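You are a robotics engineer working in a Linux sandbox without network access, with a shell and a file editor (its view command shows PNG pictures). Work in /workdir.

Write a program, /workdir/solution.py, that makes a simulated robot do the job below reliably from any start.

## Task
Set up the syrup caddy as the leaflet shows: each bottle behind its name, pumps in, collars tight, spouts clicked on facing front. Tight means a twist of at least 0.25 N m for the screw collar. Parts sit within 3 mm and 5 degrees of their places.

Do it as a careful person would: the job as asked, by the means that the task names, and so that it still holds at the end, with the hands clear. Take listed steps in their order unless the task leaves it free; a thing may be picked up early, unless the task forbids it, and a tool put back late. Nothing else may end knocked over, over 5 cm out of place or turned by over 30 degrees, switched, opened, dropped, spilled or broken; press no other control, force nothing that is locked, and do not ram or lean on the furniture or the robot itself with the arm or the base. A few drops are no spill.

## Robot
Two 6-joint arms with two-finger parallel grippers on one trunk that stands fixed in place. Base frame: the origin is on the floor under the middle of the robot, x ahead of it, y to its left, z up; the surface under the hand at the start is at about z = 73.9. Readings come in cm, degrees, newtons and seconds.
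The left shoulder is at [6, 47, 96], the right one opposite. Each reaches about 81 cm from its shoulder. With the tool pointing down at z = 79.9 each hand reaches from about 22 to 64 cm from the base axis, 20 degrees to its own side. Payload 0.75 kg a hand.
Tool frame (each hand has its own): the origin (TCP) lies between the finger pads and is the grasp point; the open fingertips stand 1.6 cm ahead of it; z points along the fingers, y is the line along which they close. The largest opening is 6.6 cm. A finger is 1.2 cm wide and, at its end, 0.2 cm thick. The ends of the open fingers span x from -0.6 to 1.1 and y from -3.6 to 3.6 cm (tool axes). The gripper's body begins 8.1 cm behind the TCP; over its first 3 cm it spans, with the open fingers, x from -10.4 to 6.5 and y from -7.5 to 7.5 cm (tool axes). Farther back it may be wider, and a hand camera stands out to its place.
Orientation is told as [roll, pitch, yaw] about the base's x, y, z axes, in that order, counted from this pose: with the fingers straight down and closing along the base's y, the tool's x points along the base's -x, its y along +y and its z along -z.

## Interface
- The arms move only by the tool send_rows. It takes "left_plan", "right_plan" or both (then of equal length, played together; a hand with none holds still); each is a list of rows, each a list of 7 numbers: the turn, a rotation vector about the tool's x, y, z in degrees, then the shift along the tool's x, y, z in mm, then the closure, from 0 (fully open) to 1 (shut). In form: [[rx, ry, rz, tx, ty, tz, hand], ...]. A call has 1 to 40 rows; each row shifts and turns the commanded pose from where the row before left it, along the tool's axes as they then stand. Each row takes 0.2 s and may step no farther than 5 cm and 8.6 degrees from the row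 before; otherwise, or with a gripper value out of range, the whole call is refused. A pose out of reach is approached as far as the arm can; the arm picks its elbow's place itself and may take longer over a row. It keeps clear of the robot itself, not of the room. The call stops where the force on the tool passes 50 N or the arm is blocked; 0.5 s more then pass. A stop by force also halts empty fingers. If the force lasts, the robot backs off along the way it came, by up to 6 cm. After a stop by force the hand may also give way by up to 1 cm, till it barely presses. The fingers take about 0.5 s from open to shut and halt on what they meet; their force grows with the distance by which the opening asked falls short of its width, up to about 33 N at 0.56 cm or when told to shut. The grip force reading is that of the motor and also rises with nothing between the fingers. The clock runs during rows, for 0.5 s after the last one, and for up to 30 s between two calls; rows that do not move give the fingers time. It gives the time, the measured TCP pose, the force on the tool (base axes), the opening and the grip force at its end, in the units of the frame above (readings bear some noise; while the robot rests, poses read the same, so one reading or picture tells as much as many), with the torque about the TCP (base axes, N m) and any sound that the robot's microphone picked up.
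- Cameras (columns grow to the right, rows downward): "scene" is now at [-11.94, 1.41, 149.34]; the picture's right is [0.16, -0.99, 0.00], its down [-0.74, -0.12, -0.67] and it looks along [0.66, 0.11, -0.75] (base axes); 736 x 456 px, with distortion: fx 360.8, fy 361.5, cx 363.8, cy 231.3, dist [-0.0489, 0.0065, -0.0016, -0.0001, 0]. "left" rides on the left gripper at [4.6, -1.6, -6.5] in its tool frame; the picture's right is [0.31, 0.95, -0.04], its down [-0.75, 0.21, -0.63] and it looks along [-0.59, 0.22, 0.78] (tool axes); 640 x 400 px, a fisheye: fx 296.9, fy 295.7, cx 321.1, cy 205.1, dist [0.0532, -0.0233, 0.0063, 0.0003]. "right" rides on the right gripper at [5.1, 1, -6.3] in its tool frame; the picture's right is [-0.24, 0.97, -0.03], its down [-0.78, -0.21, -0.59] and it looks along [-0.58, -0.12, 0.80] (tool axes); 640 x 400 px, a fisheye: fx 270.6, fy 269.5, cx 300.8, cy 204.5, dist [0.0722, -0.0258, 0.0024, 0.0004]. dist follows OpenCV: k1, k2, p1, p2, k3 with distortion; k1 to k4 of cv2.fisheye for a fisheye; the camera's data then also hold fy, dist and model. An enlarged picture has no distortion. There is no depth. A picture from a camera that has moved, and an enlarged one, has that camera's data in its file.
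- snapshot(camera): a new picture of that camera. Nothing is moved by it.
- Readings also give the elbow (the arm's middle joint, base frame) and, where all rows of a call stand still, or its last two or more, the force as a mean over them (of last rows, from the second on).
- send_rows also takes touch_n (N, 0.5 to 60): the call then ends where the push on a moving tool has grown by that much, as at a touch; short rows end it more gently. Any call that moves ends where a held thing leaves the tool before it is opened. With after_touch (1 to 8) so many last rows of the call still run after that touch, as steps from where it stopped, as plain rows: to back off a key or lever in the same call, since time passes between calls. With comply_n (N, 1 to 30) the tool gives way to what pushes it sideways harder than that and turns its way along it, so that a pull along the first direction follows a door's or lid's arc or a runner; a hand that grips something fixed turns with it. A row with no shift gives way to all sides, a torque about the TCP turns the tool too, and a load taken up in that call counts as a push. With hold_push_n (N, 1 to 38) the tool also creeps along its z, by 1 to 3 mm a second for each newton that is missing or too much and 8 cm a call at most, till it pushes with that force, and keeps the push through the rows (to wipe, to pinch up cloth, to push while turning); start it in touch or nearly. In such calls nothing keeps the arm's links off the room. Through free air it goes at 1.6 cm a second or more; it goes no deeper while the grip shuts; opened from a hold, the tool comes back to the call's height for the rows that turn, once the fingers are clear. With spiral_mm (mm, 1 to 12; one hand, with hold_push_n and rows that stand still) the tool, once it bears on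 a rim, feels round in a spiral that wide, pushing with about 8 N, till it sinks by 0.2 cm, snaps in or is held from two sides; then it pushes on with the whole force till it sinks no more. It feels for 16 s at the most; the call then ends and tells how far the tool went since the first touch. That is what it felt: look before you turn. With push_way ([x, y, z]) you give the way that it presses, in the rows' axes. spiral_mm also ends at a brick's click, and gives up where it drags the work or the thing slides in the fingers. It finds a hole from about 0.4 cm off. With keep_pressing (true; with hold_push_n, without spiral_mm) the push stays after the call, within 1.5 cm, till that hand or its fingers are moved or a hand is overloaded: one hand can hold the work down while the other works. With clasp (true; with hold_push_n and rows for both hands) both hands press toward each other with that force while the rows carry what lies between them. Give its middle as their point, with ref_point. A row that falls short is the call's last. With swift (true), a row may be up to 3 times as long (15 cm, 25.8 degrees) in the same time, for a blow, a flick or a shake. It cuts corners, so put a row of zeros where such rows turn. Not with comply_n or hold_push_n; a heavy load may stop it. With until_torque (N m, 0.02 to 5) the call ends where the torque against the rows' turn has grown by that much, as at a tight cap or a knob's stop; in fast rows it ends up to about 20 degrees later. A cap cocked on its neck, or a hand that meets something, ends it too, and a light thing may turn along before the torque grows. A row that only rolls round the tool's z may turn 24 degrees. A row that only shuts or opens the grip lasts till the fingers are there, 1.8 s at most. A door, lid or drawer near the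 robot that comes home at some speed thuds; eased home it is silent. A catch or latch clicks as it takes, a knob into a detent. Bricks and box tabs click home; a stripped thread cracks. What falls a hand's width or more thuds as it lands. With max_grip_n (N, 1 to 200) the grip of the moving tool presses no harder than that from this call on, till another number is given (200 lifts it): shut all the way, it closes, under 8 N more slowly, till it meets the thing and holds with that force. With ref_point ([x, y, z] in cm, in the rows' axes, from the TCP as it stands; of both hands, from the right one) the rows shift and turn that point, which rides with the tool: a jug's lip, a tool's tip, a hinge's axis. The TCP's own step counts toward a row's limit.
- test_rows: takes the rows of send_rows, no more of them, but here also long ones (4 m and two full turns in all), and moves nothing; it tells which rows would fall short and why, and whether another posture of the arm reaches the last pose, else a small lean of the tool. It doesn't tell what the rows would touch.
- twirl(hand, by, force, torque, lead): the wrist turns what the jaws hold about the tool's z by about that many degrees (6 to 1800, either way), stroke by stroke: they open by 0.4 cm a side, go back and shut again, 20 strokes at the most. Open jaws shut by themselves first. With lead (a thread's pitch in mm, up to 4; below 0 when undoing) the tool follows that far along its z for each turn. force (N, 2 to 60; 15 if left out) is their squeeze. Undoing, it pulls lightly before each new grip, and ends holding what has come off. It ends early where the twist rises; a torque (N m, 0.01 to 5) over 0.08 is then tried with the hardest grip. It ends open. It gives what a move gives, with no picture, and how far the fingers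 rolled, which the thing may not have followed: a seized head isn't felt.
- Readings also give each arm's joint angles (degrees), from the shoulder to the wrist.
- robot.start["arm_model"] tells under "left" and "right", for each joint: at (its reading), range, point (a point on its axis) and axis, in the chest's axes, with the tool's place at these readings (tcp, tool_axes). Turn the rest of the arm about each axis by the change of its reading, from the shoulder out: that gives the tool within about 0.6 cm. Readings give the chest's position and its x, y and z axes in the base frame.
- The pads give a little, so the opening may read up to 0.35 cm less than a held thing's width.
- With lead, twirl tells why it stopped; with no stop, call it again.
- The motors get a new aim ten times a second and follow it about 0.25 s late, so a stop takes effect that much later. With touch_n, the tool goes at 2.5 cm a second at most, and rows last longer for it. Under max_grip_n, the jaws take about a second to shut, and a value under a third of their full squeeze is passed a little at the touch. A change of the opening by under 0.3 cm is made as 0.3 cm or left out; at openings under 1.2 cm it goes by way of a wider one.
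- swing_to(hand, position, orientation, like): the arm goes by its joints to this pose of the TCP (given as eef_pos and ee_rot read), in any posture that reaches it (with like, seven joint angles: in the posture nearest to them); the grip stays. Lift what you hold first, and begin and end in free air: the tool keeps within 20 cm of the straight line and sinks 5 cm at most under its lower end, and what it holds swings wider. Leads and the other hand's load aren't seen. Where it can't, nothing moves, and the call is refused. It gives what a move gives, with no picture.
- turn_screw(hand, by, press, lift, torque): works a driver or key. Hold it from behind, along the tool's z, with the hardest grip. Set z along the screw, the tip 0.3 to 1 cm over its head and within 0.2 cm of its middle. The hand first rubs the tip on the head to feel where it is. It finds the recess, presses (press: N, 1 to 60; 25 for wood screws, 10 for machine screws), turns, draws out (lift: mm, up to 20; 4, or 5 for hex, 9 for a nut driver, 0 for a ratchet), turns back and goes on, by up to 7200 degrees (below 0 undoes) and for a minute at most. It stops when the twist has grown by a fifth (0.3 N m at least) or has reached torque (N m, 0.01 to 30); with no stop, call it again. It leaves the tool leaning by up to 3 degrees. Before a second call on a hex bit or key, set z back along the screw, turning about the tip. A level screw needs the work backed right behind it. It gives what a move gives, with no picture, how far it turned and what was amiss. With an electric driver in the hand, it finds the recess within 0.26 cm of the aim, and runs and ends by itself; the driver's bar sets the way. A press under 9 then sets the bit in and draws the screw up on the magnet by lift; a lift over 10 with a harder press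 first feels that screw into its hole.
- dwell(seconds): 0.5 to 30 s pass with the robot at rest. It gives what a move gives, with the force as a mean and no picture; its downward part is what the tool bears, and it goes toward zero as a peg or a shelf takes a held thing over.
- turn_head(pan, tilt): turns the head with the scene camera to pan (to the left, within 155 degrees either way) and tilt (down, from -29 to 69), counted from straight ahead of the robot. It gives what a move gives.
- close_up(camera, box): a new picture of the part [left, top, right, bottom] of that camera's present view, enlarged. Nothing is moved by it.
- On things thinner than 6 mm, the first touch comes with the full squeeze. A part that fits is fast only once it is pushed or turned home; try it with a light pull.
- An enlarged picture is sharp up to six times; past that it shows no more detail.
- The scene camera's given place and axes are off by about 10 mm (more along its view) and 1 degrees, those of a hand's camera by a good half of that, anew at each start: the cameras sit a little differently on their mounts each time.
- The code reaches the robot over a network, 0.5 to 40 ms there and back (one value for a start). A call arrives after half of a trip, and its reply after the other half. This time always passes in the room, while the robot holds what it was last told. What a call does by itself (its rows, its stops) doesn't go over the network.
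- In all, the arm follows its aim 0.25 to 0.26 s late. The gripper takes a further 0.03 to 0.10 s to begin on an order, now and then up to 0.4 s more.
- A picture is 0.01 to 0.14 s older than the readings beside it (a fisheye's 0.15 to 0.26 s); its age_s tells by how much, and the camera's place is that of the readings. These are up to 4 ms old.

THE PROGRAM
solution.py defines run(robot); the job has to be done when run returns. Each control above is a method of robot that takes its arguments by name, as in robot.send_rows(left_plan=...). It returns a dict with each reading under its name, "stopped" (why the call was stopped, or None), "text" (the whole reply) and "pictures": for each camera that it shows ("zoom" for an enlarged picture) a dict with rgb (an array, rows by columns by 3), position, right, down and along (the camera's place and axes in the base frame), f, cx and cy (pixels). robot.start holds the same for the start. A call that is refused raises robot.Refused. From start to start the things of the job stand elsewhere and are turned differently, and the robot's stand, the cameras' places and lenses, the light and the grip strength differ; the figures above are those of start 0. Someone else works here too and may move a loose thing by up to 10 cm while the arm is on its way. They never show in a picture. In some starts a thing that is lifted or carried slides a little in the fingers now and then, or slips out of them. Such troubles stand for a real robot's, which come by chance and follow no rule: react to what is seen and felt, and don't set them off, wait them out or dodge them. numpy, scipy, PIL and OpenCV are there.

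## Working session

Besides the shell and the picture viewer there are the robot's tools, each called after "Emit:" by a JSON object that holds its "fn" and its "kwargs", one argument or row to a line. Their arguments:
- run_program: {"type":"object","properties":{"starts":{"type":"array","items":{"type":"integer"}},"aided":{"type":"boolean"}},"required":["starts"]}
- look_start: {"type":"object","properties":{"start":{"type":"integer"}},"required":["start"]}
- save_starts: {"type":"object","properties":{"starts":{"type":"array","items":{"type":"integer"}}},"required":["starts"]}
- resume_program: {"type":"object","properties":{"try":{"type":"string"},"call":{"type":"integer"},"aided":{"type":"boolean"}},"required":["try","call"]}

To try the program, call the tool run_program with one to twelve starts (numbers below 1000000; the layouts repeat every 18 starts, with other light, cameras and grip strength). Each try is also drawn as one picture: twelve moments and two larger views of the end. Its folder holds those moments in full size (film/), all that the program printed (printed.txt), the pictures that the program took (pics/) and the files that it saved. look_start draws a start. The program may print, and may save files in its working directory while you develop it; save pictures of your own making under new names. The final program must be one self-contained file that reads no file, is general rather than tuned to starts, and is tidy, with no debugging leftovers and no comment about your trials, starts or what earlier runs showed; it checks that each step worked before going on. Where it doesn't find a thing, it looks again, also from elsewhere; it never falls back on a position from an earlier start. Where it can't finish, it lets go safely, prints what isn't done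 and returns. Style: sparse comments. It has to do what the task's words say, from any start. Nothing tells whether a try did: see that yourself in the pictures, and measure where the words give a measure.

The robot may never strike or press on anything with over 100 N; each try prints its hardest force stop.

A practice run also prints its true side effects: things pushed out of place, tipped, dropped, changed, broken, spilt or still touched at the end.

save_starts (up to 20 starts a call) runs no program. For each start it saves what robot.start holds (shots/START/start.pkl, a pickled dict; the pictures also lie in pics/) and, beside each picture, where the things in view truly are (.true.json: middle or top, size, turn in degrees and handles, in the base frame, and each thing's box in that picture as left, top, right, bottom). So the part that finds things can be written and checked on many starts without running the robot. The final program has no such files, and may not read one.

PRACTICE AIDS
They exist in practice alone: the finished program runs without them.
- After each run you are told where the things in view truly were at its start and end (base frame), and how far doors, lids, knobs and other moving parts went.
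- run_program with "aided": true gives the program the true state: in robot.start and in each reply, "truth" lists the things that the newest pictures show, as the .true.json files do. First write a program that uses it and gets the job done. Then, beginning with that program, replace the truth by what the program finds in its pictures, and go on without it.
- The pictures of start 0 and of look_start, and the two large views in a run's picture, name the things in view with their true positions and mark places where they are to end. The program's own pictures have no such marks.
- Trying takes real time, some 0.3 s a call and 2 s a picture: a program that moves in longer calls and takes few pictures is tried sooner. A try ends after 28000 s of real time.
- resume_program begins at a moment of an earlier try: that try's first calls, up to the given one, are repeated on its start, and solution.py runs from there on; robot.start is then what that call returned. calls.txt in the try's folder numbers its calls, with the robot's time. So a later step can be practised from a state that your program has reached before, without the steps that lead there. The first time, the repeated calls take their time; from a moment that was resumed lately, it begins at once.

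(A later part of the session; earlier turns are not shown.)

View /workdir/pics/a.png

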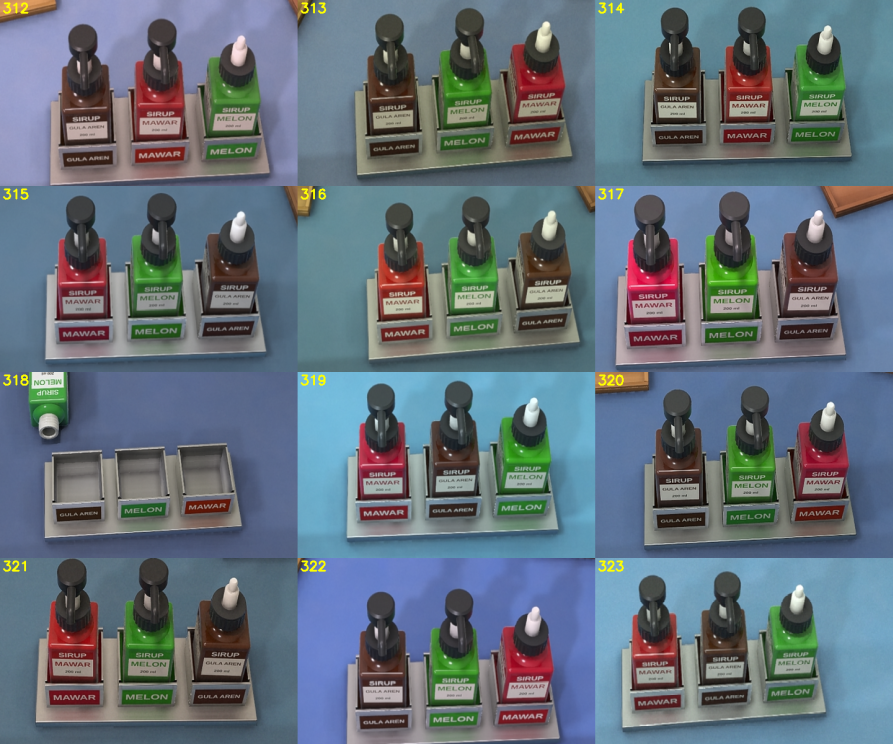

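```bash
cd /workdir && ls && ls -d runs/* 2>/dev/null | tail -15; wc -l src/*
```

```text
dev
ed.py
ex.sh
fin.sh
lay.py
mk.sh
mont.py
old
pics
plates.py
rolls.sh
runs
shots
solution.py
src
start0
stat.py
sum.sh
t.py
t2.py
t3.py
t4.py
runs/042_start311
runs/043_start230
runs/044_start230
runs/045_start312
runs/045_start313
runs/045_start314
runs/045_start315
runs/045_start316
runs/045_start317
runs/045_start318
runs/045_start319
runs/045_start320
runs/045_start321
runs/045_start322
runs/045_start323
    86 src/10_geom.py
   159 src/20_view.py
   175 src/30_fit.py
   169 src/35_shapes.py
   286 src/40_arm.py
   173 src/50_eyes.py
   219 src/60_world.py
   227 src/70_plan.py
   683 src/80_job.py
     9 src/90_main.py
  2186 total
```

```bash
cd /workdir && cat src/80_job.py
```

```text
WORK_PLACE = np.array([31.0, -8.0])
ORDER = [BOTTLE, PUMP, COLLAR, SPOUT]
TWIST = 0.42
RUN_UP = 1.8
BOTTLE_PLAY = 5


class Job:
    def __init__(self, robot):
        self.robot = robot
        self.left, self.right = self.arms = Arm(robot, "left"), Arm(robot, "right")
        self.eyes = Eyes(robot, self.arms)
        self.world = World(self.eyes)
        self.planner = Planner(self.world)
        self.stacks = [[], [], []]
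        self.tight, self.clicked, self.facing = set(), set(), set()
        self.syrups = self.held = None

    # Moving about

    def rise(self, arm):
        high = self.planner.hover(arm, arm.T)
        if high[2, 3] > arm.T[2, 3] + 0.5:
            arm.move(high)

    def go_over(self, arm, T):
        self.rise(arm)
        arm.travel(self.planner.hover(arm, T))

    def come_to(self, arm, T):
        self.go_over(arm, T)
        arm.move(T)

    def park(self, arm):
        if not arm.parked:
            self.rise(arm)
            arm.closure = 0.0
            arm.travel(pose([27, 53 * arm.side, 105], tool(0)))
            arm.parked = True

    def let_go(self, arm, gap):
        arm.load, self.held = 0.0, None
        arm.follow([arm.q])
        arm.jaws(gap)
        arm.move(back(arm.T, 4.5), speed=2)

    def persist(self, action, *args, tries=8):
        """Tries a step again, with the hands cleared, till it has worked."""
        for left in reversed(range(tries)):
            try:
                return action(*args)
            except (Trouble, self.robot.Refused) as trouble:
                print(f"{action.__name__}: {trouble}")
                self.clear_hands()
                if not left:
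                    raise Trouble(trouble)

    def clear_hands(self):
        """Puts back what is held and takes both hands away."""
        for arm in self.arms:
            if self.held and self.held.arm is arm:
                self.put_back()
            for _ in range(3):
                try:
                    if arm.closure == 1:
                        self.let_go(arm, min(arm.gap + 1.6, 6.6))
                    self.park(arm)
                except Trouble:
                    arm.swing(arm.q - np.array([0, 8, 0, 0, 0, 0]) * DEG)

    def put_back(self):
        arm, part = self.held.arm, self.held.part
        part.T = arm.T @ self.held.grip
        try:
            if arm.gap > 0.6:
                arm.move(up(arm.T, part.shape.rise), speed=1.5)
                self.set_down(self.held.origin)
        except Trouble:
            if self.held and arm.gap > 0.6:
                row = [0, 0, 0, *map(float, -10 * arm.T[2, :3]), 1]
                arm.read(self.robot.send_rows(**{arm.hand + "_plan": [row] * 30}, touch_n=10))
                arm.swing(arm.q)
        if part in self.world.things:
            self.world.forget(part)

    # The caddy

    def find(self, shape, near):
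        found = self.world.hunt(shape, 1, near)
        if not found:
            raise Trouble(f"the {shape.name} is not to be seen")
        return found[0]

    def open_eyes(self):
        for arm in self.arms:
            self.park(arm)
        self.eyes.face(-3, 50)
        for arm in self.arms:
            views = [(self.eyes.lenses[arm], self.robot.start[arm.hand + "_finger_gap"])]
            arm.jaws(4.6)
            views.append((self.eyes.hand(arm).view, arm.gap))
            arm.closure = 0.0
            self.eyes.find_fingers(arm, views)

    def new_stance(self):
        """Finds the caddy in the scene and adds that sighting to the calibration."""
        eyes, world = self.eyes, self.world
        for _ in range(2):
            world.caddy = caddy = world.caddy or self.find(CADDY, 0)
            shot = eyes.scene(caddy.at + 2 * UP, 19)
            fit = eyes.measure([caddy], [shot], [3, 3, 3, 0.03, 0.03, 0.1], {0: 5, 1: 9, 5: 0.2}, blur=4)
            if fit.score > 0.6 and fit.seen > 0.9:
                eyes.stances.append(fit.T)
                eyes.note(shot, fit)
                caddy.T = eyes.calibrate()
                return
            world.things.remove(caddy)
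            world.caddy = None
        raise Trouble("the caddy is not to be seen")

    def sight_caddy(self, arm, views):
        """Calibrates an arm by looking at the caddy from several postures."""
        eyes, caddy, before = self.eyes, self.world.caddy, list(self.eyes.sightings)
        for yaw, tilt, along in views:
            R = tool(arm.heading(caddy.at) - arm.side * yaw, tilt)
            T = pose(apply(caddy.T, [0, along * arm.side, 3]) - R @ [2.2, 0, 14], R)
            T = next((H for H in (back(T, d) for d in (0, 3, 6)) if self.planner.room(H, 6.6, []) > 1.5), back(T, 9))
            if arm.ease(T) > 3:
                if arm.parked:
                    arm.travel(self.planner.hover(arm, T))
                arm.travel(T)
                shot = eyes.hand(arm)
                fit = eyes.measure([caddy], [shot], [2, 2, 1, 0.05, 0.05, 0.07], {0: 4, 1: 4, 2: 1.8, 5: 0.12})
                if fit.score > 0.5:
                    eyes.note(shot, fit, arm)
                    caddy.T = eyes.calibrate()
        self.park(arm)
        if len(eyes.sightings) < len(before) + len(views) // 2 or self.caddy_shift()[1] > 0.5:
            eyes.sightings = before
            self.new_stance()
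            raise Trouble(f"the {arm.hand} camera did not see the caddy stand still")

    def caddy_shift(self):
        """The move that takes the caddy and its load to where they are seen, and how far it takes a corner."""
        eyes, caddy, things = self.eyes, self.world.caddy, self.world.things
        body = [caddy] + [stack[0] for stack in self.stacks if stack]

        def look(guesses, half, far):
            shot = eyes.scene(apply(guesses[0], 6 * UP), half)
            return eyes.measure(body, [shot], [9, 9, 0, 0, 0, 0.2], {0: far, 1: far, 5: 0.1}, things, guesses=guesses, blur=4)

        def along_pockets(T):
            return look([T @ pose([0, k * POCKET_PITCH * eyes.size, 0]) for k in (0, -1, 1, -2, 2)], 24, 1.5)

        fit = along_pockets(caddy.T)
        if fit.score < 0.55:
            rough = look([caddy.T @ pose(R=about_z(yaw)) for yaw in range(-60, 61, 12)], 36, 18)
            fit = max(fit, along_pockets(rough.T), key=lambda f: f.worth)
        if fit.score < 0.35:
            return np.eye(4), np.inf
        corners = apply(caddy.T, CADDY.points)
        return fit.move, np.linalg.norm(apply(fit.move, corners) - corners, axis=1).max()

    def follow_caddy(self):
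        move, length = self.caddy_shift()
        if length > 0.3:
            for thing in [self.world.caddy] + sum(self.stacks, []):
                thing.T = move @ thing.T

    def caddy_in_reach(self):
        T = self.world.caddy.T
        far = norm((self.seat(BOTTLE, 2)[:3, 3] - self.right.chain.shoulder)[:2])
        return far < 55.5 and abs(yaw_of(T)) < 20 and T[0, 3] > 25 and T[1, 3] > -16

    def fetch_caddy(self):
        """Draws the caddy, by the walls between two pockets, to where the hands can work from straight above."""
        eyes, arm = self.eyes, self.right

        def hold(tilt):
            rim = np.array([-2.5, -POCKET_PITCH / 2, POCKET_RIM]) * eyes.size
            return pose(rim, tool(0, tilt)) @ pose([-1.5, 0, 1.4])

        self.new_stance()
        self.take_stock(STAND, PUMP, BOTTLE)
        if self.caddy_in_reach():
            return
        self.sight_caddy(arm, [(10, 30, 3), (-25, 35, 0), (-40, 40, 0)])
        caddy, way = self.world.caddy, self.planner.drag()
        tilt = next((t for t in range(12, 45, 4) if arm.ease(caddy.T @ hold(t), up(caddy.T @ hold(t), 6)) > 8), 45)
        arm.closure = 0.25
        self.come_to(arm, up(caddy.T @ hold(tilt), 6))
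        fit = eyes.measure([caddy], [eyes.hand(arm)], [1, 1, 0.3, 0.01, 0.01, 0.05], {0: 1.5, 1: 1.5})
        if fit.score < 0.45:
            raise Trouble("the caddy is not where it was seen")
        if any(norm(miss) > 0.7 for miss in arm.glide(up(fit.T @ hold(tilt), z) for z in (3, 1.5, 0))):
            raise Trouble("something is in the way of the fingers at the caddy")
        arm.jaws(0)
        if not 1.8 < arm.gap / eyes.size < 3.4:
            raise Trouble("the fingers missed the caddy")
        tilts = np.interp(np.linspace(0, 1, len(way)), [0.5, 0.87], [tilt, 0])
        for t, miss in zip(tilts, arm.glide([T @ hold(t) for T, t in zip(way, tilts)], most=5)):
            now = arm.T @ inv(hold(t))
            caddy.T = pose([*now[:2, 3], eyes.table], about_z(yaw_of(now)))
            if norm(miss) > 2.5:
                break
        self.let_go(arm, 5.0)
        self.park(arm)
        self.new_stance()
        if not self.caddy_in_reach():
            raise Trouble("the caddy has not come within reach")

    def calibrate_arms(self):
        self.persist(self.sight_caddy, self.left, [(10, 30, 3), (50, 30, 0), (-40, 35, 2), (0, 38, -5), (85, 20, 6), (30, 5, 8)])
        self.persist(self.sight_caddy, self.right, [(-10, 30, 0), (-55, 0, -3), (-90, 25, 2), (-130, 0, 2), (40, 25, 0), (20, 0, 0)])
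        self.world.things, self.world.stand = [self.world.caddy], None

    # Loose parts

    def loose(self, shape):
        return [t for t in self.world.things if t.shape is shape and not any(t in stack for stack in self.stacks)]

    def missing(self, shape):
        return (1 if shape is STAND else 3) - sum(t.shape is shape for t in self.world.things)

    def take_stock(self, *shapes):
        """Looks whether the loose things of these shapes are still there, and looks for those that are not."""
        world = self.world
        world.refresh([t for shape in shapes for t in self.loose(shape)])
        for shape in shapes:
            if shape is STAND and self.missing(STAND):
                world.stand = None
                world.stand = self.find(STAND, -30)
            elif self.missing(shape):
                world.hunt(shape, self.missing(shape), 20 if shape is BOTTLE else -20)

    def search_by_hand(self, shape):
        """Looks with the hands' cameras at the places that are hidden from the head."""
        eyes, caddy = self.eyes, self.world.caddy
        places = [(self.right, apply(caddy.T, [x, y, 0])) for x, y in ((11, -7), (11, 7), (22, -22), (-9, -20), (-9, 0))]
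        for arm, place in places + [(self.left, apply(caddy.T, [x, 27, 0])) for x in (22, -5)]:
            poses = [self.planner.hover(arm, pose(place - R @ [-9, 0, 20], R))
                     for R in (tool(arm.heading(place) + yaw, tilt) for tilt in (-20, 0, 15) for yaw in (0, 40))]
            T = next((T for T in poses if arm.ease(T) > 5), None)
            if T is not None and not self.loose(shape):
                self.park(self.left if arm is self.right else self.right)
                arm.travel(T)
                self.world.scan(shape, 1, [shape.upright] + shape.fallen, eyes.hand(arm, place, 16),
                                functools.partial(eyes.hand, arm, half=12))
        self.clear_hands()

    def read_names(self):
        """Pairs each name plate with the bottle of its colour: green, dark brown and red."""
        self.follow_caddy()
        self.take_stock(STAND, *ORDER)
        if self.missing(BOTTLE):
            raise Trouble("not all bottles are to be seen")
        syrups, names = sorted(map(self.world.syrup_colour, self.loose(BOTTLE))), self.world.name_colours()
        if np.diff([syrups, sorted(names)]).min() < 15:
            raise Trouble("the syrups cannot be told apart")
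        self.syrups = [syrups[sorted(names).index(name)] for name in names]

    def pockets(self, shape):
        """For each loose part of this shape, the pocket that waits for it."""
        parts, waiting = self.loose(shape), [k for k in (2, 1, 0) if len(self.stacks[k]) == ORDER.index(shape)]
        if shape is not BOTTLE:
            return {part: waiting[0] for part in parts}
        colours = np.array([self.world.syrup_colour(part) for part in parts])
        orders = itertools.permutations(waiting, len(parts))
        return dict(zip(parts, min(orders, key=lambda order: norm(colours - [self.syrups[k] for k in order]))))

    def seat(self, shape, k):
        """Where a part belongs, with its x toward the caddy's front."""
        caddy, size = self.world.caddy, self.eyes.size
        T = caddy.T @ pose(np.array([0, (k - 1) * POCKET_PITCH, POCKET_FLOOR + shape.seat]) * size, about_z(180))
        under = self.stacks[k][:ORDER.index(shape)]
        if under:
            T[:2, 3] = self.world.core(under[-1])[:2]
        return T

    # Taking and placing

    def see_near(self, arm, part):
        eyes, world, shape = self.eyes, self.world, part.shape
        shot = eyes.hand(arm, world.core(part), 4 + 0.4 * np.abs(shape.points).max())
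        lean, high = (0.01, 0.2) if lean_of(part.T) < 8 else (0.04, 0.45)
        spread, reach = [0.5, 0.5, high, lean, lean, 0.05], {0: 1, 1: 1, 2: 3 * high}
        fit = eyes.locate(part, shot, spread, reach, world.things, blur=4)
        if fit.score > shape.sure - 0.08:
            part.T = fit.T
            return
        along_sight = [shifted(part.T, d * unit(eyes.whole.T[:3, 3] - part.at)) for d in (-6, -4, -2, 2, 4, 6)]
        fit = eyes.locate(part, shot, spread, reach, world.things, guesses=along_sight, blur=4)
        if fit.score > 0.55 and fit.seen > 0.5 and world.is_free(fit.T, shape, [part]):
            part.T = fit.T
        else:
            world.forget(part)
        raise Trouble(f"the {shape.name} is not where it was seen")

    def take(self, arm, part, hold):
        eyes, shape = self.eyes, part.shape
        near = part.T @ hold @ pose([-1, 0, -5])
        self.planner.failed.append(part.T @ hold)
        arm.closure = 0.0 if self.planner.room(near, 6.6, [part]) > 1 else 1 - shape.opening / 6.6
        self.come_to(arm, near)
        self.see_near(arm, part)
        goal = part.T @ hold
        arm.closure = 1 - shape.opening / 6.6
        arm.move(back(goal, 3), speed=1.5)
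        for miss in arm.glide([back(goal, 2), back(goal, 1), goal]):
            if norm(miss) > 0.7:
                arm.move(back(goal, 4))
                raise Trouble(f"something is in the way of the fingers at the {shape.name}")
        arm.settle(goal, 0.14, tries=3)
        arm.jaws(0)
        if abs(arm.gap - shape.width * eyes.size) > 0.3:
            raise Trouble(f"the fingers missed the {shape.name}")
        self.held, arm.load = Held(arm, part), shape.weight
        arm.move(up(arm.T, self.planner.lift(part)), speed=1.2)
        self.see_held()
        self.planner.failed.pop()

    def see_held(self, below=0.0):
        """Measures how the part lies in the fingers; the picture also shows what is that far below it."""
        arm, part, eyes = self.held.arm, self.held.part, self.eyes
        part.T = arm.T @ self.held.grip
        height = np.ptp(part.shape.points @ part.T[2, :3])
        shot = eyes.hand(arm, self.world.core(part) - UP * (1 + below / 2), 4 + 0.37 * height + 0.4 * below)
        pivot = arm.T @ pose(part.shape.pad)
< truncated lines 329-361 >
...for yaw in ((0, 90, -90, 180) if lean_of(end) < 20 else (0,))]
        end = next(filter(self.can_land, ends), self.held.as_hung(end))
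        self.held.planned = self.held.grip
        return end

    def set_down(self, end):
        arm, part = self.held.arm, self.held.part
        rise = self.planner.lift(Thing(part.shape, end)) - 1 if lean_of(end) < 20 else 2.0
        end = self.landing(end)
        self.carry(end, rise + RUN_UP)
        self.see_held()
        end = self.landing(end)
        arm.move(up(self.held.tool_for(end), rise + RUN_UP), speed=1.5)
        self.lower(end, rise, 0.1)
        part.T = arm.T @ self.held.grip
        self.let_go(arm, part.shape.opening)
        self.world.forget(part)

    def put_on(self, k, seat):
        """Lines the held part up with what is seen of its seat and lowers it there."""
        arm, part, eyes = self.held.arm, self.held.part, self.eyes
        shape, stack = part.shape, self.stacks[k]
        rise, lowest = shape.rise * eyes.size, UP * shape.points[:, 2].min() * eyes.size
        under = stack[-2:][::-1] or [self.world.caddy]
        self.carry(seat, rise + RUN_UP)
        for aside in (0, 0, 0.15, -0.15):
            shot = self.see_held(4.0)
            if not self.can_land(seat, stack):
                raise Trouble(f"the {shape.name} has swung too far in the fingers")
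            fit = eyes.measure(under, [shot], [0.25, 0.25, 0.05, 0, 0, 0.02], {0: 0.7, 1: 0.7}, self.world.things)
            if fit.seen < 0.12:
                fit.move = np.eye(4)
            elif fit.score < 0.27:
                raise Trouble(f"the seat of the {shape.name} is not where it was seen")
            end = shifted(fit.move @ seat, aside * unit(arm.T[:3, 0] * [1, 1, 0]))
            above = up(self.held.tool_for(end), rise + RUN_UP)
            arm.move(above, speed=1)
            arm.settle(above, 0.15, apply(self.held.grip, lowest), tries=2)
            arm.heard = ""
            if self.lower(end, rise) and (shape is not SPOUT or self.click(k)):
                break
            arm.move(above, speed=1)
        else:
            raise Trouble(f"the {shape.name} does not go on")
        for thing in stack:
            thing.T = fit.move @ thing.T
        part.T = end
        self.world.forget(part)
        self.let_go(arm, shape.opening + 0.5)
        self.seated(part, k, eyes.hand(arm, self.world.core(part), 6))

    def seated(self, part, k, shot):
        """Adds the part to the pocket's stack if the picture shows it on its seat."""
        seat = self.seat(part.shape, k)
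        guesses = [seat @ pose(R=R) for R in (SPOUT.upright if part.shape is SPOUT else [np.eye(3)])]
        fit = self.eyes.measure([Thing(part.shape, seat)], [shot], [0.15, 0.15, 0.3, 0.005, 0.005, 0.1],
                                {0: 0.3, 1: 0.3, 2: 1.5, 5: 0.1}, self.world.things, guesses=guesses, blur=4)
        shown = fit.score > 0.38 and fit.seen > 0.25 and norm(fit.T[:3, 3] - seat[:3, 3]) < 0.7
        if shown or k in self.clicked:
            part.T = fit.T if shown and part.shape is not PUMP else seat
            self.world.things.append(part)
            if part.shape is not BOTTLE or shot.fingers or self.pockets(BOTTLE)[part] == k:
                self.stacks[k].append(part)

    def placed(self, shape):
        return sum(len(stack) > ORDER.index(shape) for stack in self.stacks)

    def add_part(self, shape, count):
        """Brings the number of parts of this shape in the caddy up to count."""
        arms = self.arms if shape is BOTTLE else self.arms[::-1]
        for _ in range(5):
            self.survey(shape)
            if self.placed(shape) < count:
                self.handle(arms, self.line_up(shape))
            if self.placed(shape) >= count:
                return
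        raise Trouble(f"no {shape.name} has come onto its seat")

    def blocked(self, part, k):
        return not self.world.is_free(self.seat(part.shape, k), part.shape, [part, *self.stacks[k]])

    def line_up(self, shape):
        """Loose parts with their pockets, the near and upright first; the leftmost pocket's bottle would be in the others' way."""
        def place(part, k):
            return self.blocked(part, k), part.at[0] + 10 * (lean_of(part.T) > 30) + 15 * (shape is BOTTLE and k == 2)

        return sorted(self.pockets(shape).items(), key=lambda pair: place(*pair))

    def survey(self, shape):
        """With the hands out of the way, finds the caddy and the parts that are still to go on."""
        self.clear_hands()
        self.follow_caddy()
        for k, stack in enumerate(self.stacks):
            if self.missing(shape) and len(stack) == ORDER.index(shape):
                seat = self.seat(shape, k)
                self.seated(Thing(shape, seat), k, self.eyes.scene(apply(seat, shape.core), 16))
        if not self.placed(BOTTLE) and not self.caddy_in_reach():
            self.fetch_caddy()
        self.take_stock(*([BOTTLE] if shape is BOTTLE else [STAND] + ORDER[ORDER.index(shape):]))
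        if self.missing(BOTTLE):
            self.world.seek(BOTTLE)
        for search in (self.search_by_hand, self.world.seek):
            if self.missing(shape) and not self.loose(shape):
                search(shape)
        if self.missing(shape) and not self.loose(shape):
            raise Trouble(f"no {shape.name} is to be seen")

    def handle(self, arms, line):
        """Puts one of the parts on, or lays it better if it cannot go there as it lies."""
        for part, k in line:
            able = [self.right] if part.shape is SPOUT else arms
            _, arm, hold, end = self.planner.choose(able, part, self.ends(part.shape, k), self.stacks[k])
            if arm and not self.blocked(part, k):
                self.take(arm, part, hold)
                return self.put_on(k, end)
            _, arm, hold, end = self.planner.regrip(arms, part, self.right)
            if arm:
                self.take(arm, part, hold)
                return self.set_down(end)
        return self.rake_out(line[0][0])

    def rake_out(self, part):
        arm, T, shift = self.planner.rake(self.arms[::-1], part)
        arm.closure = 0.0
        self.come_to(arm, back(T, 7))
        before = part.at.copy()
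        self.see_near(arm, part)
        T = shifted(T, part.at - before)
        arm.jaws(0)
        arm.move(back(T, 2), speed=1.5)
        self.world.forget(part)
        way = [back(T, 1), T] + [shifted(T, t * shift - 0.35 * UP) for t in np.linspace(0, 1, 8) ** 1.5]
        if any(norm(miss) > 1 for miss in arm.glide(way, most=0.3)):
            arm.move(back(arm.T, 6))
            raise Trouble(f"something is in the way of the fingers at the {part.shape.name}")
        arm.move(back(arm.T, 4), speed=1.5)

    def ends(self, shape, k):
        seats = [self.seat(shape, k) @ pose(R=about_z(yaw)) for yaw in shape.turns]
        return lambda hold: [(seat.copy(), abs(slant_of(hold) - shape.slant) / 100) for seat in seats
                             if slant_of(hold) < shape.most_slant + 1 and hold[0, 0] >= shape.facing]

    # Fastening

    def grip_from_above(self, part, T):
        arm = self.right
        if norm(arm.T[:3, 3] - T[:3, 3]) > 8 or norm(turn_of(arm.T[:3, :3] @ T[:3, :3].T)) > 50 * DEG:
            self.go_over(arm, T)
        arm.closure = 1 - (part.shape.opening + 0.4) / 6.6
        arm.move(up(T, 3.5), speed=1.5)
        if any(norm(miss) > 0.7 for miss in arm.glide([up(T, 2.3), up(T, 1.1), T])):
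            raise Trouble(f"something is in the way of the fingers at the {part.shape.name}")
        arm.settle(T, 0.09, tries=3)

    def thread_left(self, k):
        """How far the collar stands above the end of its thread."""
        return self.stacks[k][2].at[2] - self.seat(COLLAR, k)[2, 3] + THREAD_TRAVEL * self.eyes.size

    def see_collar(self, collar):
        fit = self.eyes.measure([collar], [self.eyes.hand(self.right, collar.at, 6)], [0.15, 0.15, 0.5, 0.02, 0.02, 0],
                                {0: 0.4, 1: 0.4, 2: 1.2}, self.world.things, blur=4)
        if fit.score < 0.35:
            raise Trouble("the collar is not to be seen on its bottle")
        collar.T = fit.T

    def wring(self, k):
        """Turns a collar in slow strokes, bearing down so that the caddy stays put; tells whether it took the full twist."""
        arm, collar, firm = self.right, self.stacks[k][2], False
        T = pose(collar.at + UP * (1.7 - min(self.thread_left(k), 0.5) / 2), tool(arm.heading(collar.at) + 60))
        self.grip_from_above(collar, T)
        for stroke in range(4):
            if stroke:
                arm.move(T)
                arm.settle(T, 0.09, tries=3)
            arm.jaws(0)
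            if abs(arm.gap - COLLAR.width * self.eyes.size) > 0.35:
                raise Trouble("the fingers missed the collar")
            q = arm.q.copy()
            arm.press(q, 22 if self.thread_left(k) - 0.13 * stroke < 0.5 else 10, collar.at)
            if not all(arm.roll(30, until_torque=0.15) and arm.twist < 0.2 for _ in range(4)):
                firm = self.draw_up(q, collar)
            arm.swing(np.r_[q[:5], arm.q[5]])
            arm.jaws(5.0)
            if firm:
                break
        self.let_go(arm, 5.5)
        self.see_collar(collar)
        return firm

    def draw_up(self, q, collar):
        """Turns on in small steps, bearing down ever harder, till the collar holds the twist."""
        arm = self.right
        for i, newtons in enumerate(np.linspace(22, 34, 12)):
            arm.press(np.r_[q[:5], arm.aim[5]], newtons, collar.at)
            arm.roll(2 if i else 4, rest=4)
            if arm.twist > TWIST - 0.007 * i:
                return True
        return False

    def ease_back(self, collar):
        arm = self.right
        self.grip_from_above(collar, pose(collar.at + UP * 1.6, tool(arm.heading(collar.at) - 60)))
        arm.jaws(0)
        q = arm.q.copy()
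        arm.press(q, 26, collar.at)
        arm.roll(-120)
        arm.swing(np.r_[q[:5], arm.q[5]])
        self.let_go(arm, 5.5)
        self.see_collar(collar)

    def tighten(self, k):
        """Screws a collar down; one that binds before the end of its thread is eased back."""
        bottle, pump, collar = self.stacks[k]
        if self.right.parked:
            self.follow_caddy()
        for _ in range(5):
            if self.wring(k):
                if self.thread_left(k) < 0.62:
                    bottle.T[:2, 3] = pump.T[:2, 3] = collar.at[:2]
                    self.tight.add(k)
                    return
                self.ease_back(collar)
        raise Trouble("the collar is not yet tight")

    def click(self, k):
        arm = self.right
        q, point = arm.q.copy(), apply(arm.T, SPOUT.pad)
        for newtons in (12, 19, 26, 32, 38, 44):
            if "snap" not in arm.heard and arm.force[2] < 41:
                arm.press(q, newtons, point)
        if "snap" in arm.heard:
            self.clicked.add(k)
        return k in self.clicked

    def face_front(self, k):
        """Looks at a spout; one that is still loose is turned to the front and pressed home."""
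        arm, spout, eyes = self.right, self.stacks[k][3], self.eyes
        if arm.parked:
            self.follow_caddy()
        for allowed in (3, 5, 5):
            arm.closure = 0.0
            self.go_over(arm, pose(spout.at + UP * 6.5, tool(yaw_of(self.world.caddy.T) + 30)))
            guesses = [pose(spout.at, about_z(yaw_of(spout.T) + yaw)) for yaw in range(0, 360, 15)]
            fit = eyes.locate(spout, eyes.hand(arm, self.world.core(spout), 6), [0.2, 0.2, 0.15, 0, 0, 0.1],
                              {0: 0.5, 1: 0.5, 5: 0.15}, self.world.things, guesses=guesses, blur=4)
            if fit.score < 0.35:
                raise Trouble("the spout is not to be seen on its pump")
            spout.T = fit.T
            askew = wrap(yaw_of(self.seat(SPOUT, k)) - yaw_of(spout.T))
            if k in self.clicked:
                if abs(askew) < allowed:
                    return self.facing.add(k)
                askew = np.clip(askew, -BOTTLE_PLAY, BOTTLE_PLAY)
            grips = [spout.T @ pose(SPOUT.core * eyes.size - R @ SPOUT.pad, R) for R in map(tool, (180, 205, 155, 0))]
            turns = [pose(spout.at, about_z(a)) @ pose(-spout.at) for a in np.linspace(0, askew, 8)]
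            grip = max(grips, key=lambda T: min(arm.ease(*[move @ T for move in turns]), 15))
            self.grip_from_above(spout, grip)
            arm.heard = ""
            arm.jaws(0)
            arm.move(*[move @ grip for move in turns], speed=1)
            if k not in self.clicked:
                self.click(k)
            spout.T = turns[-1] @ spout.T
            self.let_go(arm, 5)
        raise Trouble("the spout does not click on facing front")

    # The whole job

    def work(self):
        self.persist(self.open_eyes, tries=2)
        self.persist(self.fetch_caddy, tries=4)
        self.calibrate_arms()
        self.persist(self.read_names, tries=3)
        self.assemble()

    def assemble(self):
        self.persist(self.fill_pockets, tries=2)
        for shape, count in itertools.product(ORDER[1:], (1, 2, 3)):
            self.fit_on(shape, count)
        for k in range(3):
            self.persist(self.face_front, k, tries=2)

    def fill_pockets(self):
        for count in (1, 2, 3):
            self.fit_on(BOTTLE, count)
        self.clear_hands()
        self.follow_caddy()
        syrups = [self.world.syrup_colour(stack[0]) for stack in self.stacks]
        for k, named in zip(np.argsort(syrups), np.argsort(self.syrups)):
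            if k != named:
                self.stacks[k].clear()
        if self.placed(BOTTLE) < 3:
            raise Trouble("a bottle stands behind a wrong name")

    def fit_on(self, shape, count):
        if self.placed(shape) < count:
            self.persist(self.add_part, shape, count)
        for k, stack in enumerate(self.stacks):
            if len(stack) == 3 and k not in self.tight:
                self.persist(self.tighten, k, tries=3)

    def undone(self):
        counts = {"bottles not behind their names": self.placed(BOTTLE), "pumps not in": self.placed(PUMP),
                  "collars not tight": len(self.tight), "spouts not clicked on facing front": len(self.facing)}
        return [f"{3 - count} {what}" for what, count in counts.items() if count < 3]


class Held:
    def __init__(self, arm, part):
        self.arm, self.part, self.origin = arm, part, part.T.copy()
        self.grip = self.planned = inv(arm.T) @ part.T

    def tool_for(self, T):
        return T @ inv(self.grip)

    @property
    def swing(self):
        return lean_of(inv(self.planned) @ self.grip)

    def as_hung(self, end):
        """The part's pose on the level of end, with the tool turned as was planned."""
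        T, points = end @ inv(self.planned) @ self.grip, self.part.shape.points
        return up(T, apply(end, points)[:, 2].min() - apply(T, points)[:, 2].min())
```

```bash
cd /workdir && cat src/70_plan.py; sed -n 325,365p src/80_job.py
```

```text
MOST_BURDEN = 10.6
FINGERTIP = np.array([0.37, 0, 1.6])
NO_PLAN = (-np.inf, None, None, None)


def slant_of(T):
    return 180 - lean_of(T)


@functools.lru_cache(maxsize=None)
def holds(shape, size):
    """The tool's poses, in a part's frame, in which the fingers meet nothing but the place to be gripped."""
    proud = shape.points[np.hypot(*shape.points[:, :2].T) > shape.width / 2 + 0.25] * size
    slants = [0, 180] + [s * a for s in (1, -1) for a in (12, 25, 35, 45, 52, 60, 72, 90, 128, 140, 155)]
    found = []
    for slant, yaw in itertools.product(slants, range(0, 360, 10 if shape is SPOUT else 15)):
        R = tool(yaw, slant)
        hold = pose(shape.core * size - R @ shape.pad, R)
        fingers = finger_poses(hold, shape.width * size) + finger_poses(hold, shape.opening)
        if all((FINGER.solids[0].distance(apply(inv(F), proud)) > 0.1).all() for F in fingers):
            found.append(hold)
    return found


class Planner:
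    """Chooses grips and ways that the arms can reach and that leave room round the hand."""

    def __init__(self, world):
        self.world, self.eyes, self.failed = world, world.eyes, []

    def room(self, T, gap, but):
        points, wanted = hand_points(gap)
        return (self.world.distances(apply(T, points), but) / wanted).min()

    def hover(self, arm, T):
        """A pose above T from which the hand passes over everything."""
        tops = [self.world.bulk(t)[:, 2].max() for t in self.world.things]
        T = up(T, max(max(tops + [self.eyes.table + 16]) + 4.5 - T[2, 3], 0))
        inward = -about_z(arm.heading(T[:3, 3]))[:, 0]
        return next((H for H in (shifted(T, inward * d) for d in range(0, 16, 2)) if arm.ease(H) > 6), T)

    def comfort(self, arm, T, gap, rise, but):
        """1 where the hand has all the room and reach it needs round about T, 0 or less where it has none."""
        near, _, lifted = poses = self.round_about(T, rise)
        room = 1.0
        for P in (T, back(T, 2.5), near, up(near, 4), up(T, 2), lifted):
            room = min(room, self.room(P, gap, but))
            if room <= 0:
                return room
        ease = arm.ease(*poses) / 12
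        return min(room, ease) if ease > 0 and arm.ease(self.hover(arm, near), near) > 2 else 0

    def round_about(self, T, rise):
        return T @ pose([-1, 0, -5.5]), T, up(T, rise)

    def strain(self, arm, T):
        twist = wrap(yaw_of(T[:3, :3] @ DOWN_TOOL) - arm.heading(T[:3, 3]))
        return (twist / 300) ** 2 + 0.3 * abs(T[2, 1]) + 0.2 * max(T[2, 0], 0)

    def grudge(self, T):
        """The cost of a grip that is much like those that have failed."""
        return 0.25 * sum(norm((T - F)[:3, 3]) < 2 and norm(turn_of(T[:3, :3] @ F[:3, :3].T)) < 25 * DEG for F in self.failed)

    def lift(self, part):
        """How far a part is raised before it is carried."""
        long = part.shape is PUMP or (part.shape is BOTTLE and lean_of(part.T) > 20)
        return 11.3 * self.eyes.size if long else 3.0

    def choose(self, arms, part, ends, but=()):
        """The best (worth, arm, hold, end pose) to take a part with; ends(hold) lists end poses with their costs."""
        shape, options, lift = part.shape, [], self.lift(part)
        for rank, arm in enumerate(arms):
            for i, hold in enumerate(holds(shape, round(self.eyes.size, 2))):
                if slant_of(part.T @ hold) < 50:
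                    cost = self.strain(arm, part.T @ hold) + 0.3 * rank + self.grudge(part.T @ hold)
                    options += [(cost + extra + self.strain(arm, end @ hold), arm, i, hold, end) for end, extra in ends(hold)]
        best, taking = NO_PLAN, {}
        nearest = min(self.eyes.arms, key=lambda arm: norm(self.world.core(part) - arm.chain.shoulder))
        for cost, arm, i, hold, end in sorted(options, key=lambda option: option[0]):
            if 1 - cost <= best[0]:
                break
            if (arm, i) not in taking:
                taking[arm, i] = self.comfort(arm, part.T @ hold, shape.opening, lift, [part])
                excess = max(arm.burden(part.T @ hold, shape.weight) - MOST_BURDEN, 0) if taking[arm, i] > 0 else 0
                if excess > 0.3 and arm is not nearest:
                    taking[arm, i] = 0
                elif taking[arm, i] > 0.6:
                    taking[arm, i] -= min(excess, 1.5) / 5
            if taking[arm, i] < 0.25 or taking[arm, i] - cost < best[0] + 0.02:
                continue
            comfort = min(taking[arm, i], self.comfort(arm, end @ hold, shape.opening, shape.rise + 2.2, [part, *but]))
            if comfort < 0.25 or comfort - cost < best[0] + 0.02 or arm.burden(end @ hold, shape.weight) > MOST_BURDEN:
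                continue
            if not arm.allowed(*self.round_about(part.T @ hold, lift)):
                taking[arm, i] = 0
            elif arm.allowed(*self.round_about(end @ hold, shape.rise)):
                best = comfort - cost, arm, hold, end
        return best

    def spots(self, part):
        """Free places on the table, from its right to its left."""
        world, found = self.world, []
        depth = world.free_table([t for t in world.things if t is part or norm((t.at - world.caddy.at)[:2]) < 10])
        taken = np.vstack([world.bulk(t)[:, :2] for t in world.things if t is not part])
        wanted = 11 if part.shape is PUMP else 6.5 if lean_of(part.T) < 20 else 8
        for x, y, span in ((37, -29, 8), (43, -4, 4), (41, 3, 4), (37, 20, 8)):
            cells = lattice([x - span, y - span], [x + span, y + span], 1)
            room = np.minimum(np.minimum(depth(cells) + 2, np.linalg.norm(cells[:, None] - taken, axis=2).min(1)), wanted)
            best = (room - 0.1 * np.linalg.norm(cells - [x, y], axis=1)).argmax()
            if room[best] > 0.75 * wanted:
                found.append(cells[best])
        return found

    def rests(self, part, worker, rest, spots):
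        """Ends for choose that leave a part on the table, near enough to the given rest to settle into it."""
        shape, size = part.shape, self.eyes.size

        def ends(hold):
            if slant_of(rest[0] @ hold[:3, :3]) > 54:
                return []
            found = []
            for R, spot in itertools.product(rest, spots):
                along = R @ hold[:3, 2]
                short = max(np.arccos(np.clip(-along[2], -1, 1)) - 39 * DEG, 0)
                R = turn(unit(np.cross(UP, along)) * short) @ R
                bulk = shape.points @ R.T * size
                end = pose([*spot - bulk[:, :2].mean(0), self.eyes.table - bulk[:, 2].min()], R)
                away = spot - worker.chain.shoulder[:2]
                far = max(norm(away) - 60, 0) / 10 + max(42 - norm(away), 0) / 40
                found.append((end, short + far + 0.3 * (1 + unit(away) @ R[:2, 2])))
            return found

        return ends

    def regrip(self, arms, part, worker):
        """How to lay a part down so that it is nearer to upright, or better to reach for the worker."""
        shape, spots, yaws = part.shape, self.spots(part), range(0, 360, 30)
        sides = {BOTTLE: [], PUMP: [resting(84, 0, yaws)], COLLAR: [resting(0, roll, yaws) for roll in (-90, 90)],
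                 SPOUT: [resting(12, roll, yaws) for roll in (-90, 90)]}[shape]
        stages = [[] if shape is PUMP else [resting(0, 0, yaws)], sides, [[about_z(yaw) @ part.T[:3, :3] for yaw in yaws]]]
        for stage in stages:
            plans = [self.choose(arms, part, self.rests(part, worker, rest, spots)) for rest in stage]
            if any(plan[1] for plan in plans):
                return max(plans, key=lambda plan: plan[0])
        return NO_PLAN

    def rake(self, arms, part):
        """For a part that is hemmed in: an arm, the pose of its shut fingers on the part, and the shift into the open."""
        world, bulk = self.world, self.world.bulk(part)
        top = np.r_[world.core(part)[:2], bulk[:, 2].max()]
        over = top + hoops((3, 3), (6, 6), (6, 9))

        def openness(shift):
            way = np.vstack([bulk + t * shift + 0.5 * UP for t in np.linspace(0.2, 1, 8)])
            return (np.minimum(world.distances(over + shift, [part]), 3).mean() + 3 * min(world.distances(way, [part]).min(), 0.2)
                    - 0.03 * norm(shift) - 0.03 * abs(top[0] + shift[0] - 42))

        shifts = sorted((about_z(yaw)[:, 0] * d for yaw in range(0, 360, 20) for d in (4, 7)), key=openness, reverse=True)
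        axes = [tool(yaw, tilt) @ about_z(roll) for yaw in range(0, 360, 15) for tilt in (10, 25, 35, 41, 47) for roll in range(0, 360, 45)]
        for shift in shifts[:6]:
            poses = [pose(top - 0.3 * unit(shift) - R @ FINGERTIP, R) for R in axes]
            rooms = [min(self.room(T, 0, [part]), self.room(shifted(T, shift), 0, [part]), 1) for T in poses]
            for room, T in sorted(zip(rooms, poses), key=lambda pair: slant_of(pair[1]) / 200 + self.strain(arms[0], pair[1]) / 3 - pair[0]):
                for arm in arms if room > 0.2 else []:
                    way = self.hover(arm, back(T, 7)), back(T, 7), T, shifted(T, shift), back(shifted(T, shift), 4)
                    if arm.ease(*way) > 5 and arm.allowed(*way):
                        return arm, T, shift
        raise Trouble(f"no hand can get at the {part.shape.name} where it lies")

    def route(self, arm, part, end):
        """The tool's poses on a short, low and clear way to end, with the part in the hand."""
        start, last = arm.T, arm.solve(end)
        if last is None:
            raise Trouble(f"the {arm.hand} arm cannot reach the place of the {part.shape.name}")
        bulk = apply(inv(start) @ part.T, part.shape.points * self.eyes.size)
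        asides = [np.zeros(3)] + [about_z(yaw)[:, 0] * d for yaw in range(90, 271, 30) for d in (9, 14)]
        ways = []
        for rise, aside, side in itertools.product((0, 4, 8, 12, 17), asides, (1, -1, 0)):
            raised = start[:3, 3] + UP * rise
            over = np.r_[end[:2, 3], max(raised[2], end[2, 3])]
            corners = np.array([start[:3, 3], raised, raised + aside, over + 9 * side * self.world.caddy.T[:3, 0], over, end[:3, 3]])
            reach = np.linalg.norm((corners - arm.chain.shoulder)[:, :2], axis=1)
            stretch = max(reach.max() - max(reach[0], reach[-1], 57), 0)
            ways.append((np.linalg.norm(np.diff(corners, axis=0), axis=1).sum() + rise + (6 + 30 * arm.load) * stretch, corners))
        best = np.inf, None
        for cost, corners in sorted(ways, key=lambda way: way[0]):
            if cost >= best[0]:
                break
            points = np.vstack([corners[:1]] + [np.linspace(a, b, int(norm(b - a) / 2.5) + 2)[1:]
                                                for a, b in zip(corners, corners[1:]) if norm(b - a) > 0.01])
            gone = np.cumsum(np.linalg.norm(np.diff(points, axis=0) * [1, 1, 0.2], axis=1))
            poses = []
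            for point, share in zip(points[1:], gone / gone[-1]):
                T = pose(point, arm.chain.forward(arm.q + arm.bend(arm.q) + share * (last - arm.q))[:3, :3])
                wanted = min(0.4 + 0.35 * min(norm(point - points[0]), norm(point - points[-1])), 2.2)
                room = min(self.world.distances(apply(T, bulk), [part]).min() / wanted, self.room(T, part.shape.width, [part]))
                cost += 60 * max(1 - room, 0) ** 2
                poses.append(T)
                if cost >= best[0]:
                    break
            if cost < best[0] and arm.ease(*poses) > 1:
                best = cost, poses[:-1] + [end]
        if best[1] is None:
            raise Trouble(f"there is no way to carry the {part.shape.name}")
        return best[1]

    def drag(self):
        """The caddy's poses on its way over bare table to where both hands reach it well."""
        caddy = self.world.caddy
        depth = self.world.free_table([caddy])
        foot, now = CADDY.points * self.eyes.size, np.r_[caddy.at[:2], yaw_of(caddy.T)]

        def stance(state):
            return pose([*state[:2], self.eyes.table], about_z(state[2]))

        def cost(way):
            states = np.vstack([np.linspace(now, way[0], 10), np.linspace(*way, 6)])
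            rubs = sum(max(2 - depth(apply(stance(state), foot)).min(), 0) ** 2 for state in states)
            return rubs + 0.2 * (norm((way[0] - now)[:2]) + norm((way[1] - way[0])[:2])) + norm(way[1][:2] - WORK_PLACE)

        pull = np.clip(now[0] - 39, 1, 14)
        ways = [(now + [-pull, pull * np.tan(veer * DEG), -share * now[2]], np.r_[WORK_PLACE + shift, 0])
                for veer in range(-45, 46, 5) for share in (0, 0.5, 1) for shift in ([0, 0], [0, -4], [-3, 0], [0, 3])]
        corners = np.array([now, *min(ways, key=cost)])
        marks = np.r_[0, np.cumsum(np.linalg.norm(np.diff(corners, axis=0) * [1, 1, 0.2], axis=1))]
        stops = np.r_[np.arange(0.6, 4, 0.6), 4.6, np.arange(6, marks[-1] + 5, 2.5)]
        return [stance(state) for state in np.transpose([np.interp(stops, marks, values) for values in corners.T])]
        part.T = arm.T @ self.held.grip
        height = np.ptp(part.shape.points @ part.T[2, :3])
        shot = eyes.hand(arm, self.world.core(part) - UP * (1 + below / 2), 4 + 0.37 * height + 0.4 * below)
        pivot = arm.T @ pose(part.shape.pad)
        spread = np.array([0.3, 0.1, 0.3, 0.03, 0.08, 0.05])
        fit = eyes.locate(part, shot, spread, {0: 0.5, 2: 0.6, 4: 0.1}, self.world.things, pivot)
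        if fit.score < 0.55:
            swung = [pivot @ pose(R=turn([0, a * DEG, 0])) @ inv(pivot) @ part.T for a in range(-96, 97, 12)]
            wide = eyes.locate(part, shot, 2 * spread, {0: 1, 2: 1, 4: 0.1}, self.world.things, pivot, guesses=swung, blur=4)
            fit = wide if wide.worth > fit.worth + 0.05 else fit
        if fit.score < 0.25 or arm.gap < 0.6:
            raise Trouble(f"the {part.shape.name} is not in the fingers as it should be")
        part.T, self.held.grip = fit.T, inv(arm.T) @ fit.T
        return shot

    def carry(self, end, rise):
        arm, part = self.held.arm, self.held.part
        part.T = arm.T @ self.held.grip
        arm.move(*self.planner.route(arm, part, up(self.held.tool_for(end), rise)), speed=2.2 if arm.load else 3.2)

    def lower(self, end, rise, past=0.2):
        """Lowers the held part, which is free down to rise; tells whether it came all the way."""
        arm, goal = self.held.arm, self.held.tool_for(end)
        heights = np.r_[rise + RUN_UP * np.array([0.67, 0.33]), np.linspace(rise, -past, min(int(rise / 0.9), 5) + 2)]
        for height, miss in zip(heights, arm.glide(up(goal, height) for height in heights)):
            if height < rise and (miss[2] + min(height, 0) > 0.5 or norm(miss[:2]) > 0.7):
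                return False
        return True

    def can_land(self, end, but=()):
        """Whether the hand has room and reach to bring the held part there, as that now lies in the fingers."""
        arm, part, T = self.held.arm, self.held.part, self.held.tool_for(end)
        return self.held.swing < 15 or (self.planner.comfort(arm, T, part.shape.opening, 4, [part, *but]) > 0.2 and arm.allowed(T))

    def landing(self, end):
        """A part that has swung in the fingers is turned so that the hand has room, or else set down as it hangs."""
        ends = [pose(end[:3, 3], about_z(yaw) @ end[:3, :3]) for yaw in ((0, 90, -90, 180) if lean_of(end) < 20 else (0,))]
        end = next(filter(self.can_land, ends), self.held.as_hung(end))
        self.held.planned = self.held.grip
        return end
```

```bash
cd /workdir && ls runs/045_start318; cat runs/045_start318/printed.txt | cut -c1-220; ls runs/045_start318/pics | wc -l; ls runs/045_start318/pics | grep scene | grep png | head -100 | tr '\n' ' '
```

```text
calls.txt
film
film.png
pics
printed.txt
solution.py
add_part: the left arm was stopped: stopped in row 13 (left hand): the held thing left the tool; the commanded pose is now the measured one
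add_part: no bottle has come onto its seat
add_part: the left arm was stopped: stopped in row 6 (left hand): the held thing left the tool; the commanded pose is now the measured one
add_part: no bottle has come onto its seat
add_part: no bottle has come onto its seat
add_part: no bottle has come onto its seat
add_part: no bottle has come onto its seat
add_part: no bottle has come onto its seat
fill_pockets: no bottle has come onto its seat
add_part: no bottle has come onto its seat
add_part: no bottle has come onto its seat
add_part: no bottle has come onto its seat
add_part: the left arm was stopped: stopped in row 5 (left hand): the held thing left the tool; the commanded pose is now the measured one
add_part: no bottle has come onto its seat
add_part: no bottle has come onto its seat
add_part: the left arm was stopped: stopped in row 5 (left hand): the held thing left the tool; the commanded pose is now the measured one
add_part: the left arm was stopped: stopped in row 5 (left hand): the held thing left the tool; the commanded pose is now the measured one
fill_pockets: the left arm was stopped: stopped in row 5 (left hand): the held thing left the tool; the commanded pose is now the measured one
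Cannot go on: the left arm was stopped: stopped in row 5 (left hand): the held thing left the tool; the commanded pose is now the measured one
Not done: 3 bottles not behind their names, 3 pumps not in, 3 collars not tight, 3 spouts not clicked on facing front
2166
000_scene.png 008_scene.png 047_scene.png 1001_scene.png 1043_scene.png 1087_scene.png 1131_scene.png 1173_scene.png 1222_scene.png 1267_scene.png 1309_scene.png 1356_scene.png 1400_scene.png 1442_scene.png 1486_scene.png 1530_scene.png 1572_scene.png 1614_scene.png 1659_scene.png 1701_scene.png 1745_scene.png 1790_scene.png 1834_scene.png 1880_scene.png 1927_scene.png 1969_scene.png 2016_scene.png 2060_scene.png 2103_scene.png 2151_scene.png 2195_scene.png 219_scene.png 2237_scene.png 2281_scene.png 2325_scene.png 2367_scene.png 2404_scene.png 2450_scene.png 2494_scene.png 2542_scene.png 2589_scene.png 2635_scene.png 2681_scene.png 2729_scene.png 276_scene.png 2776_scene.png 2822_scene.png 2866_scene.png 2912_scene.png 2958_scene.png 3002_scene.png 3049_scene.png 3086_scene.png 3132_scene.png 3178_scene.png 319_scene.png 362_scene.png 404_scene.png 446_scene.png 487_scene.png 529_scene.png 571_scene.png 603_scene.png 647_scene.png 691_scene.png 736_scene.png 779_scene.png 824_scene.png 869_scene.png 913_scene.png 957_scene.png 
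```

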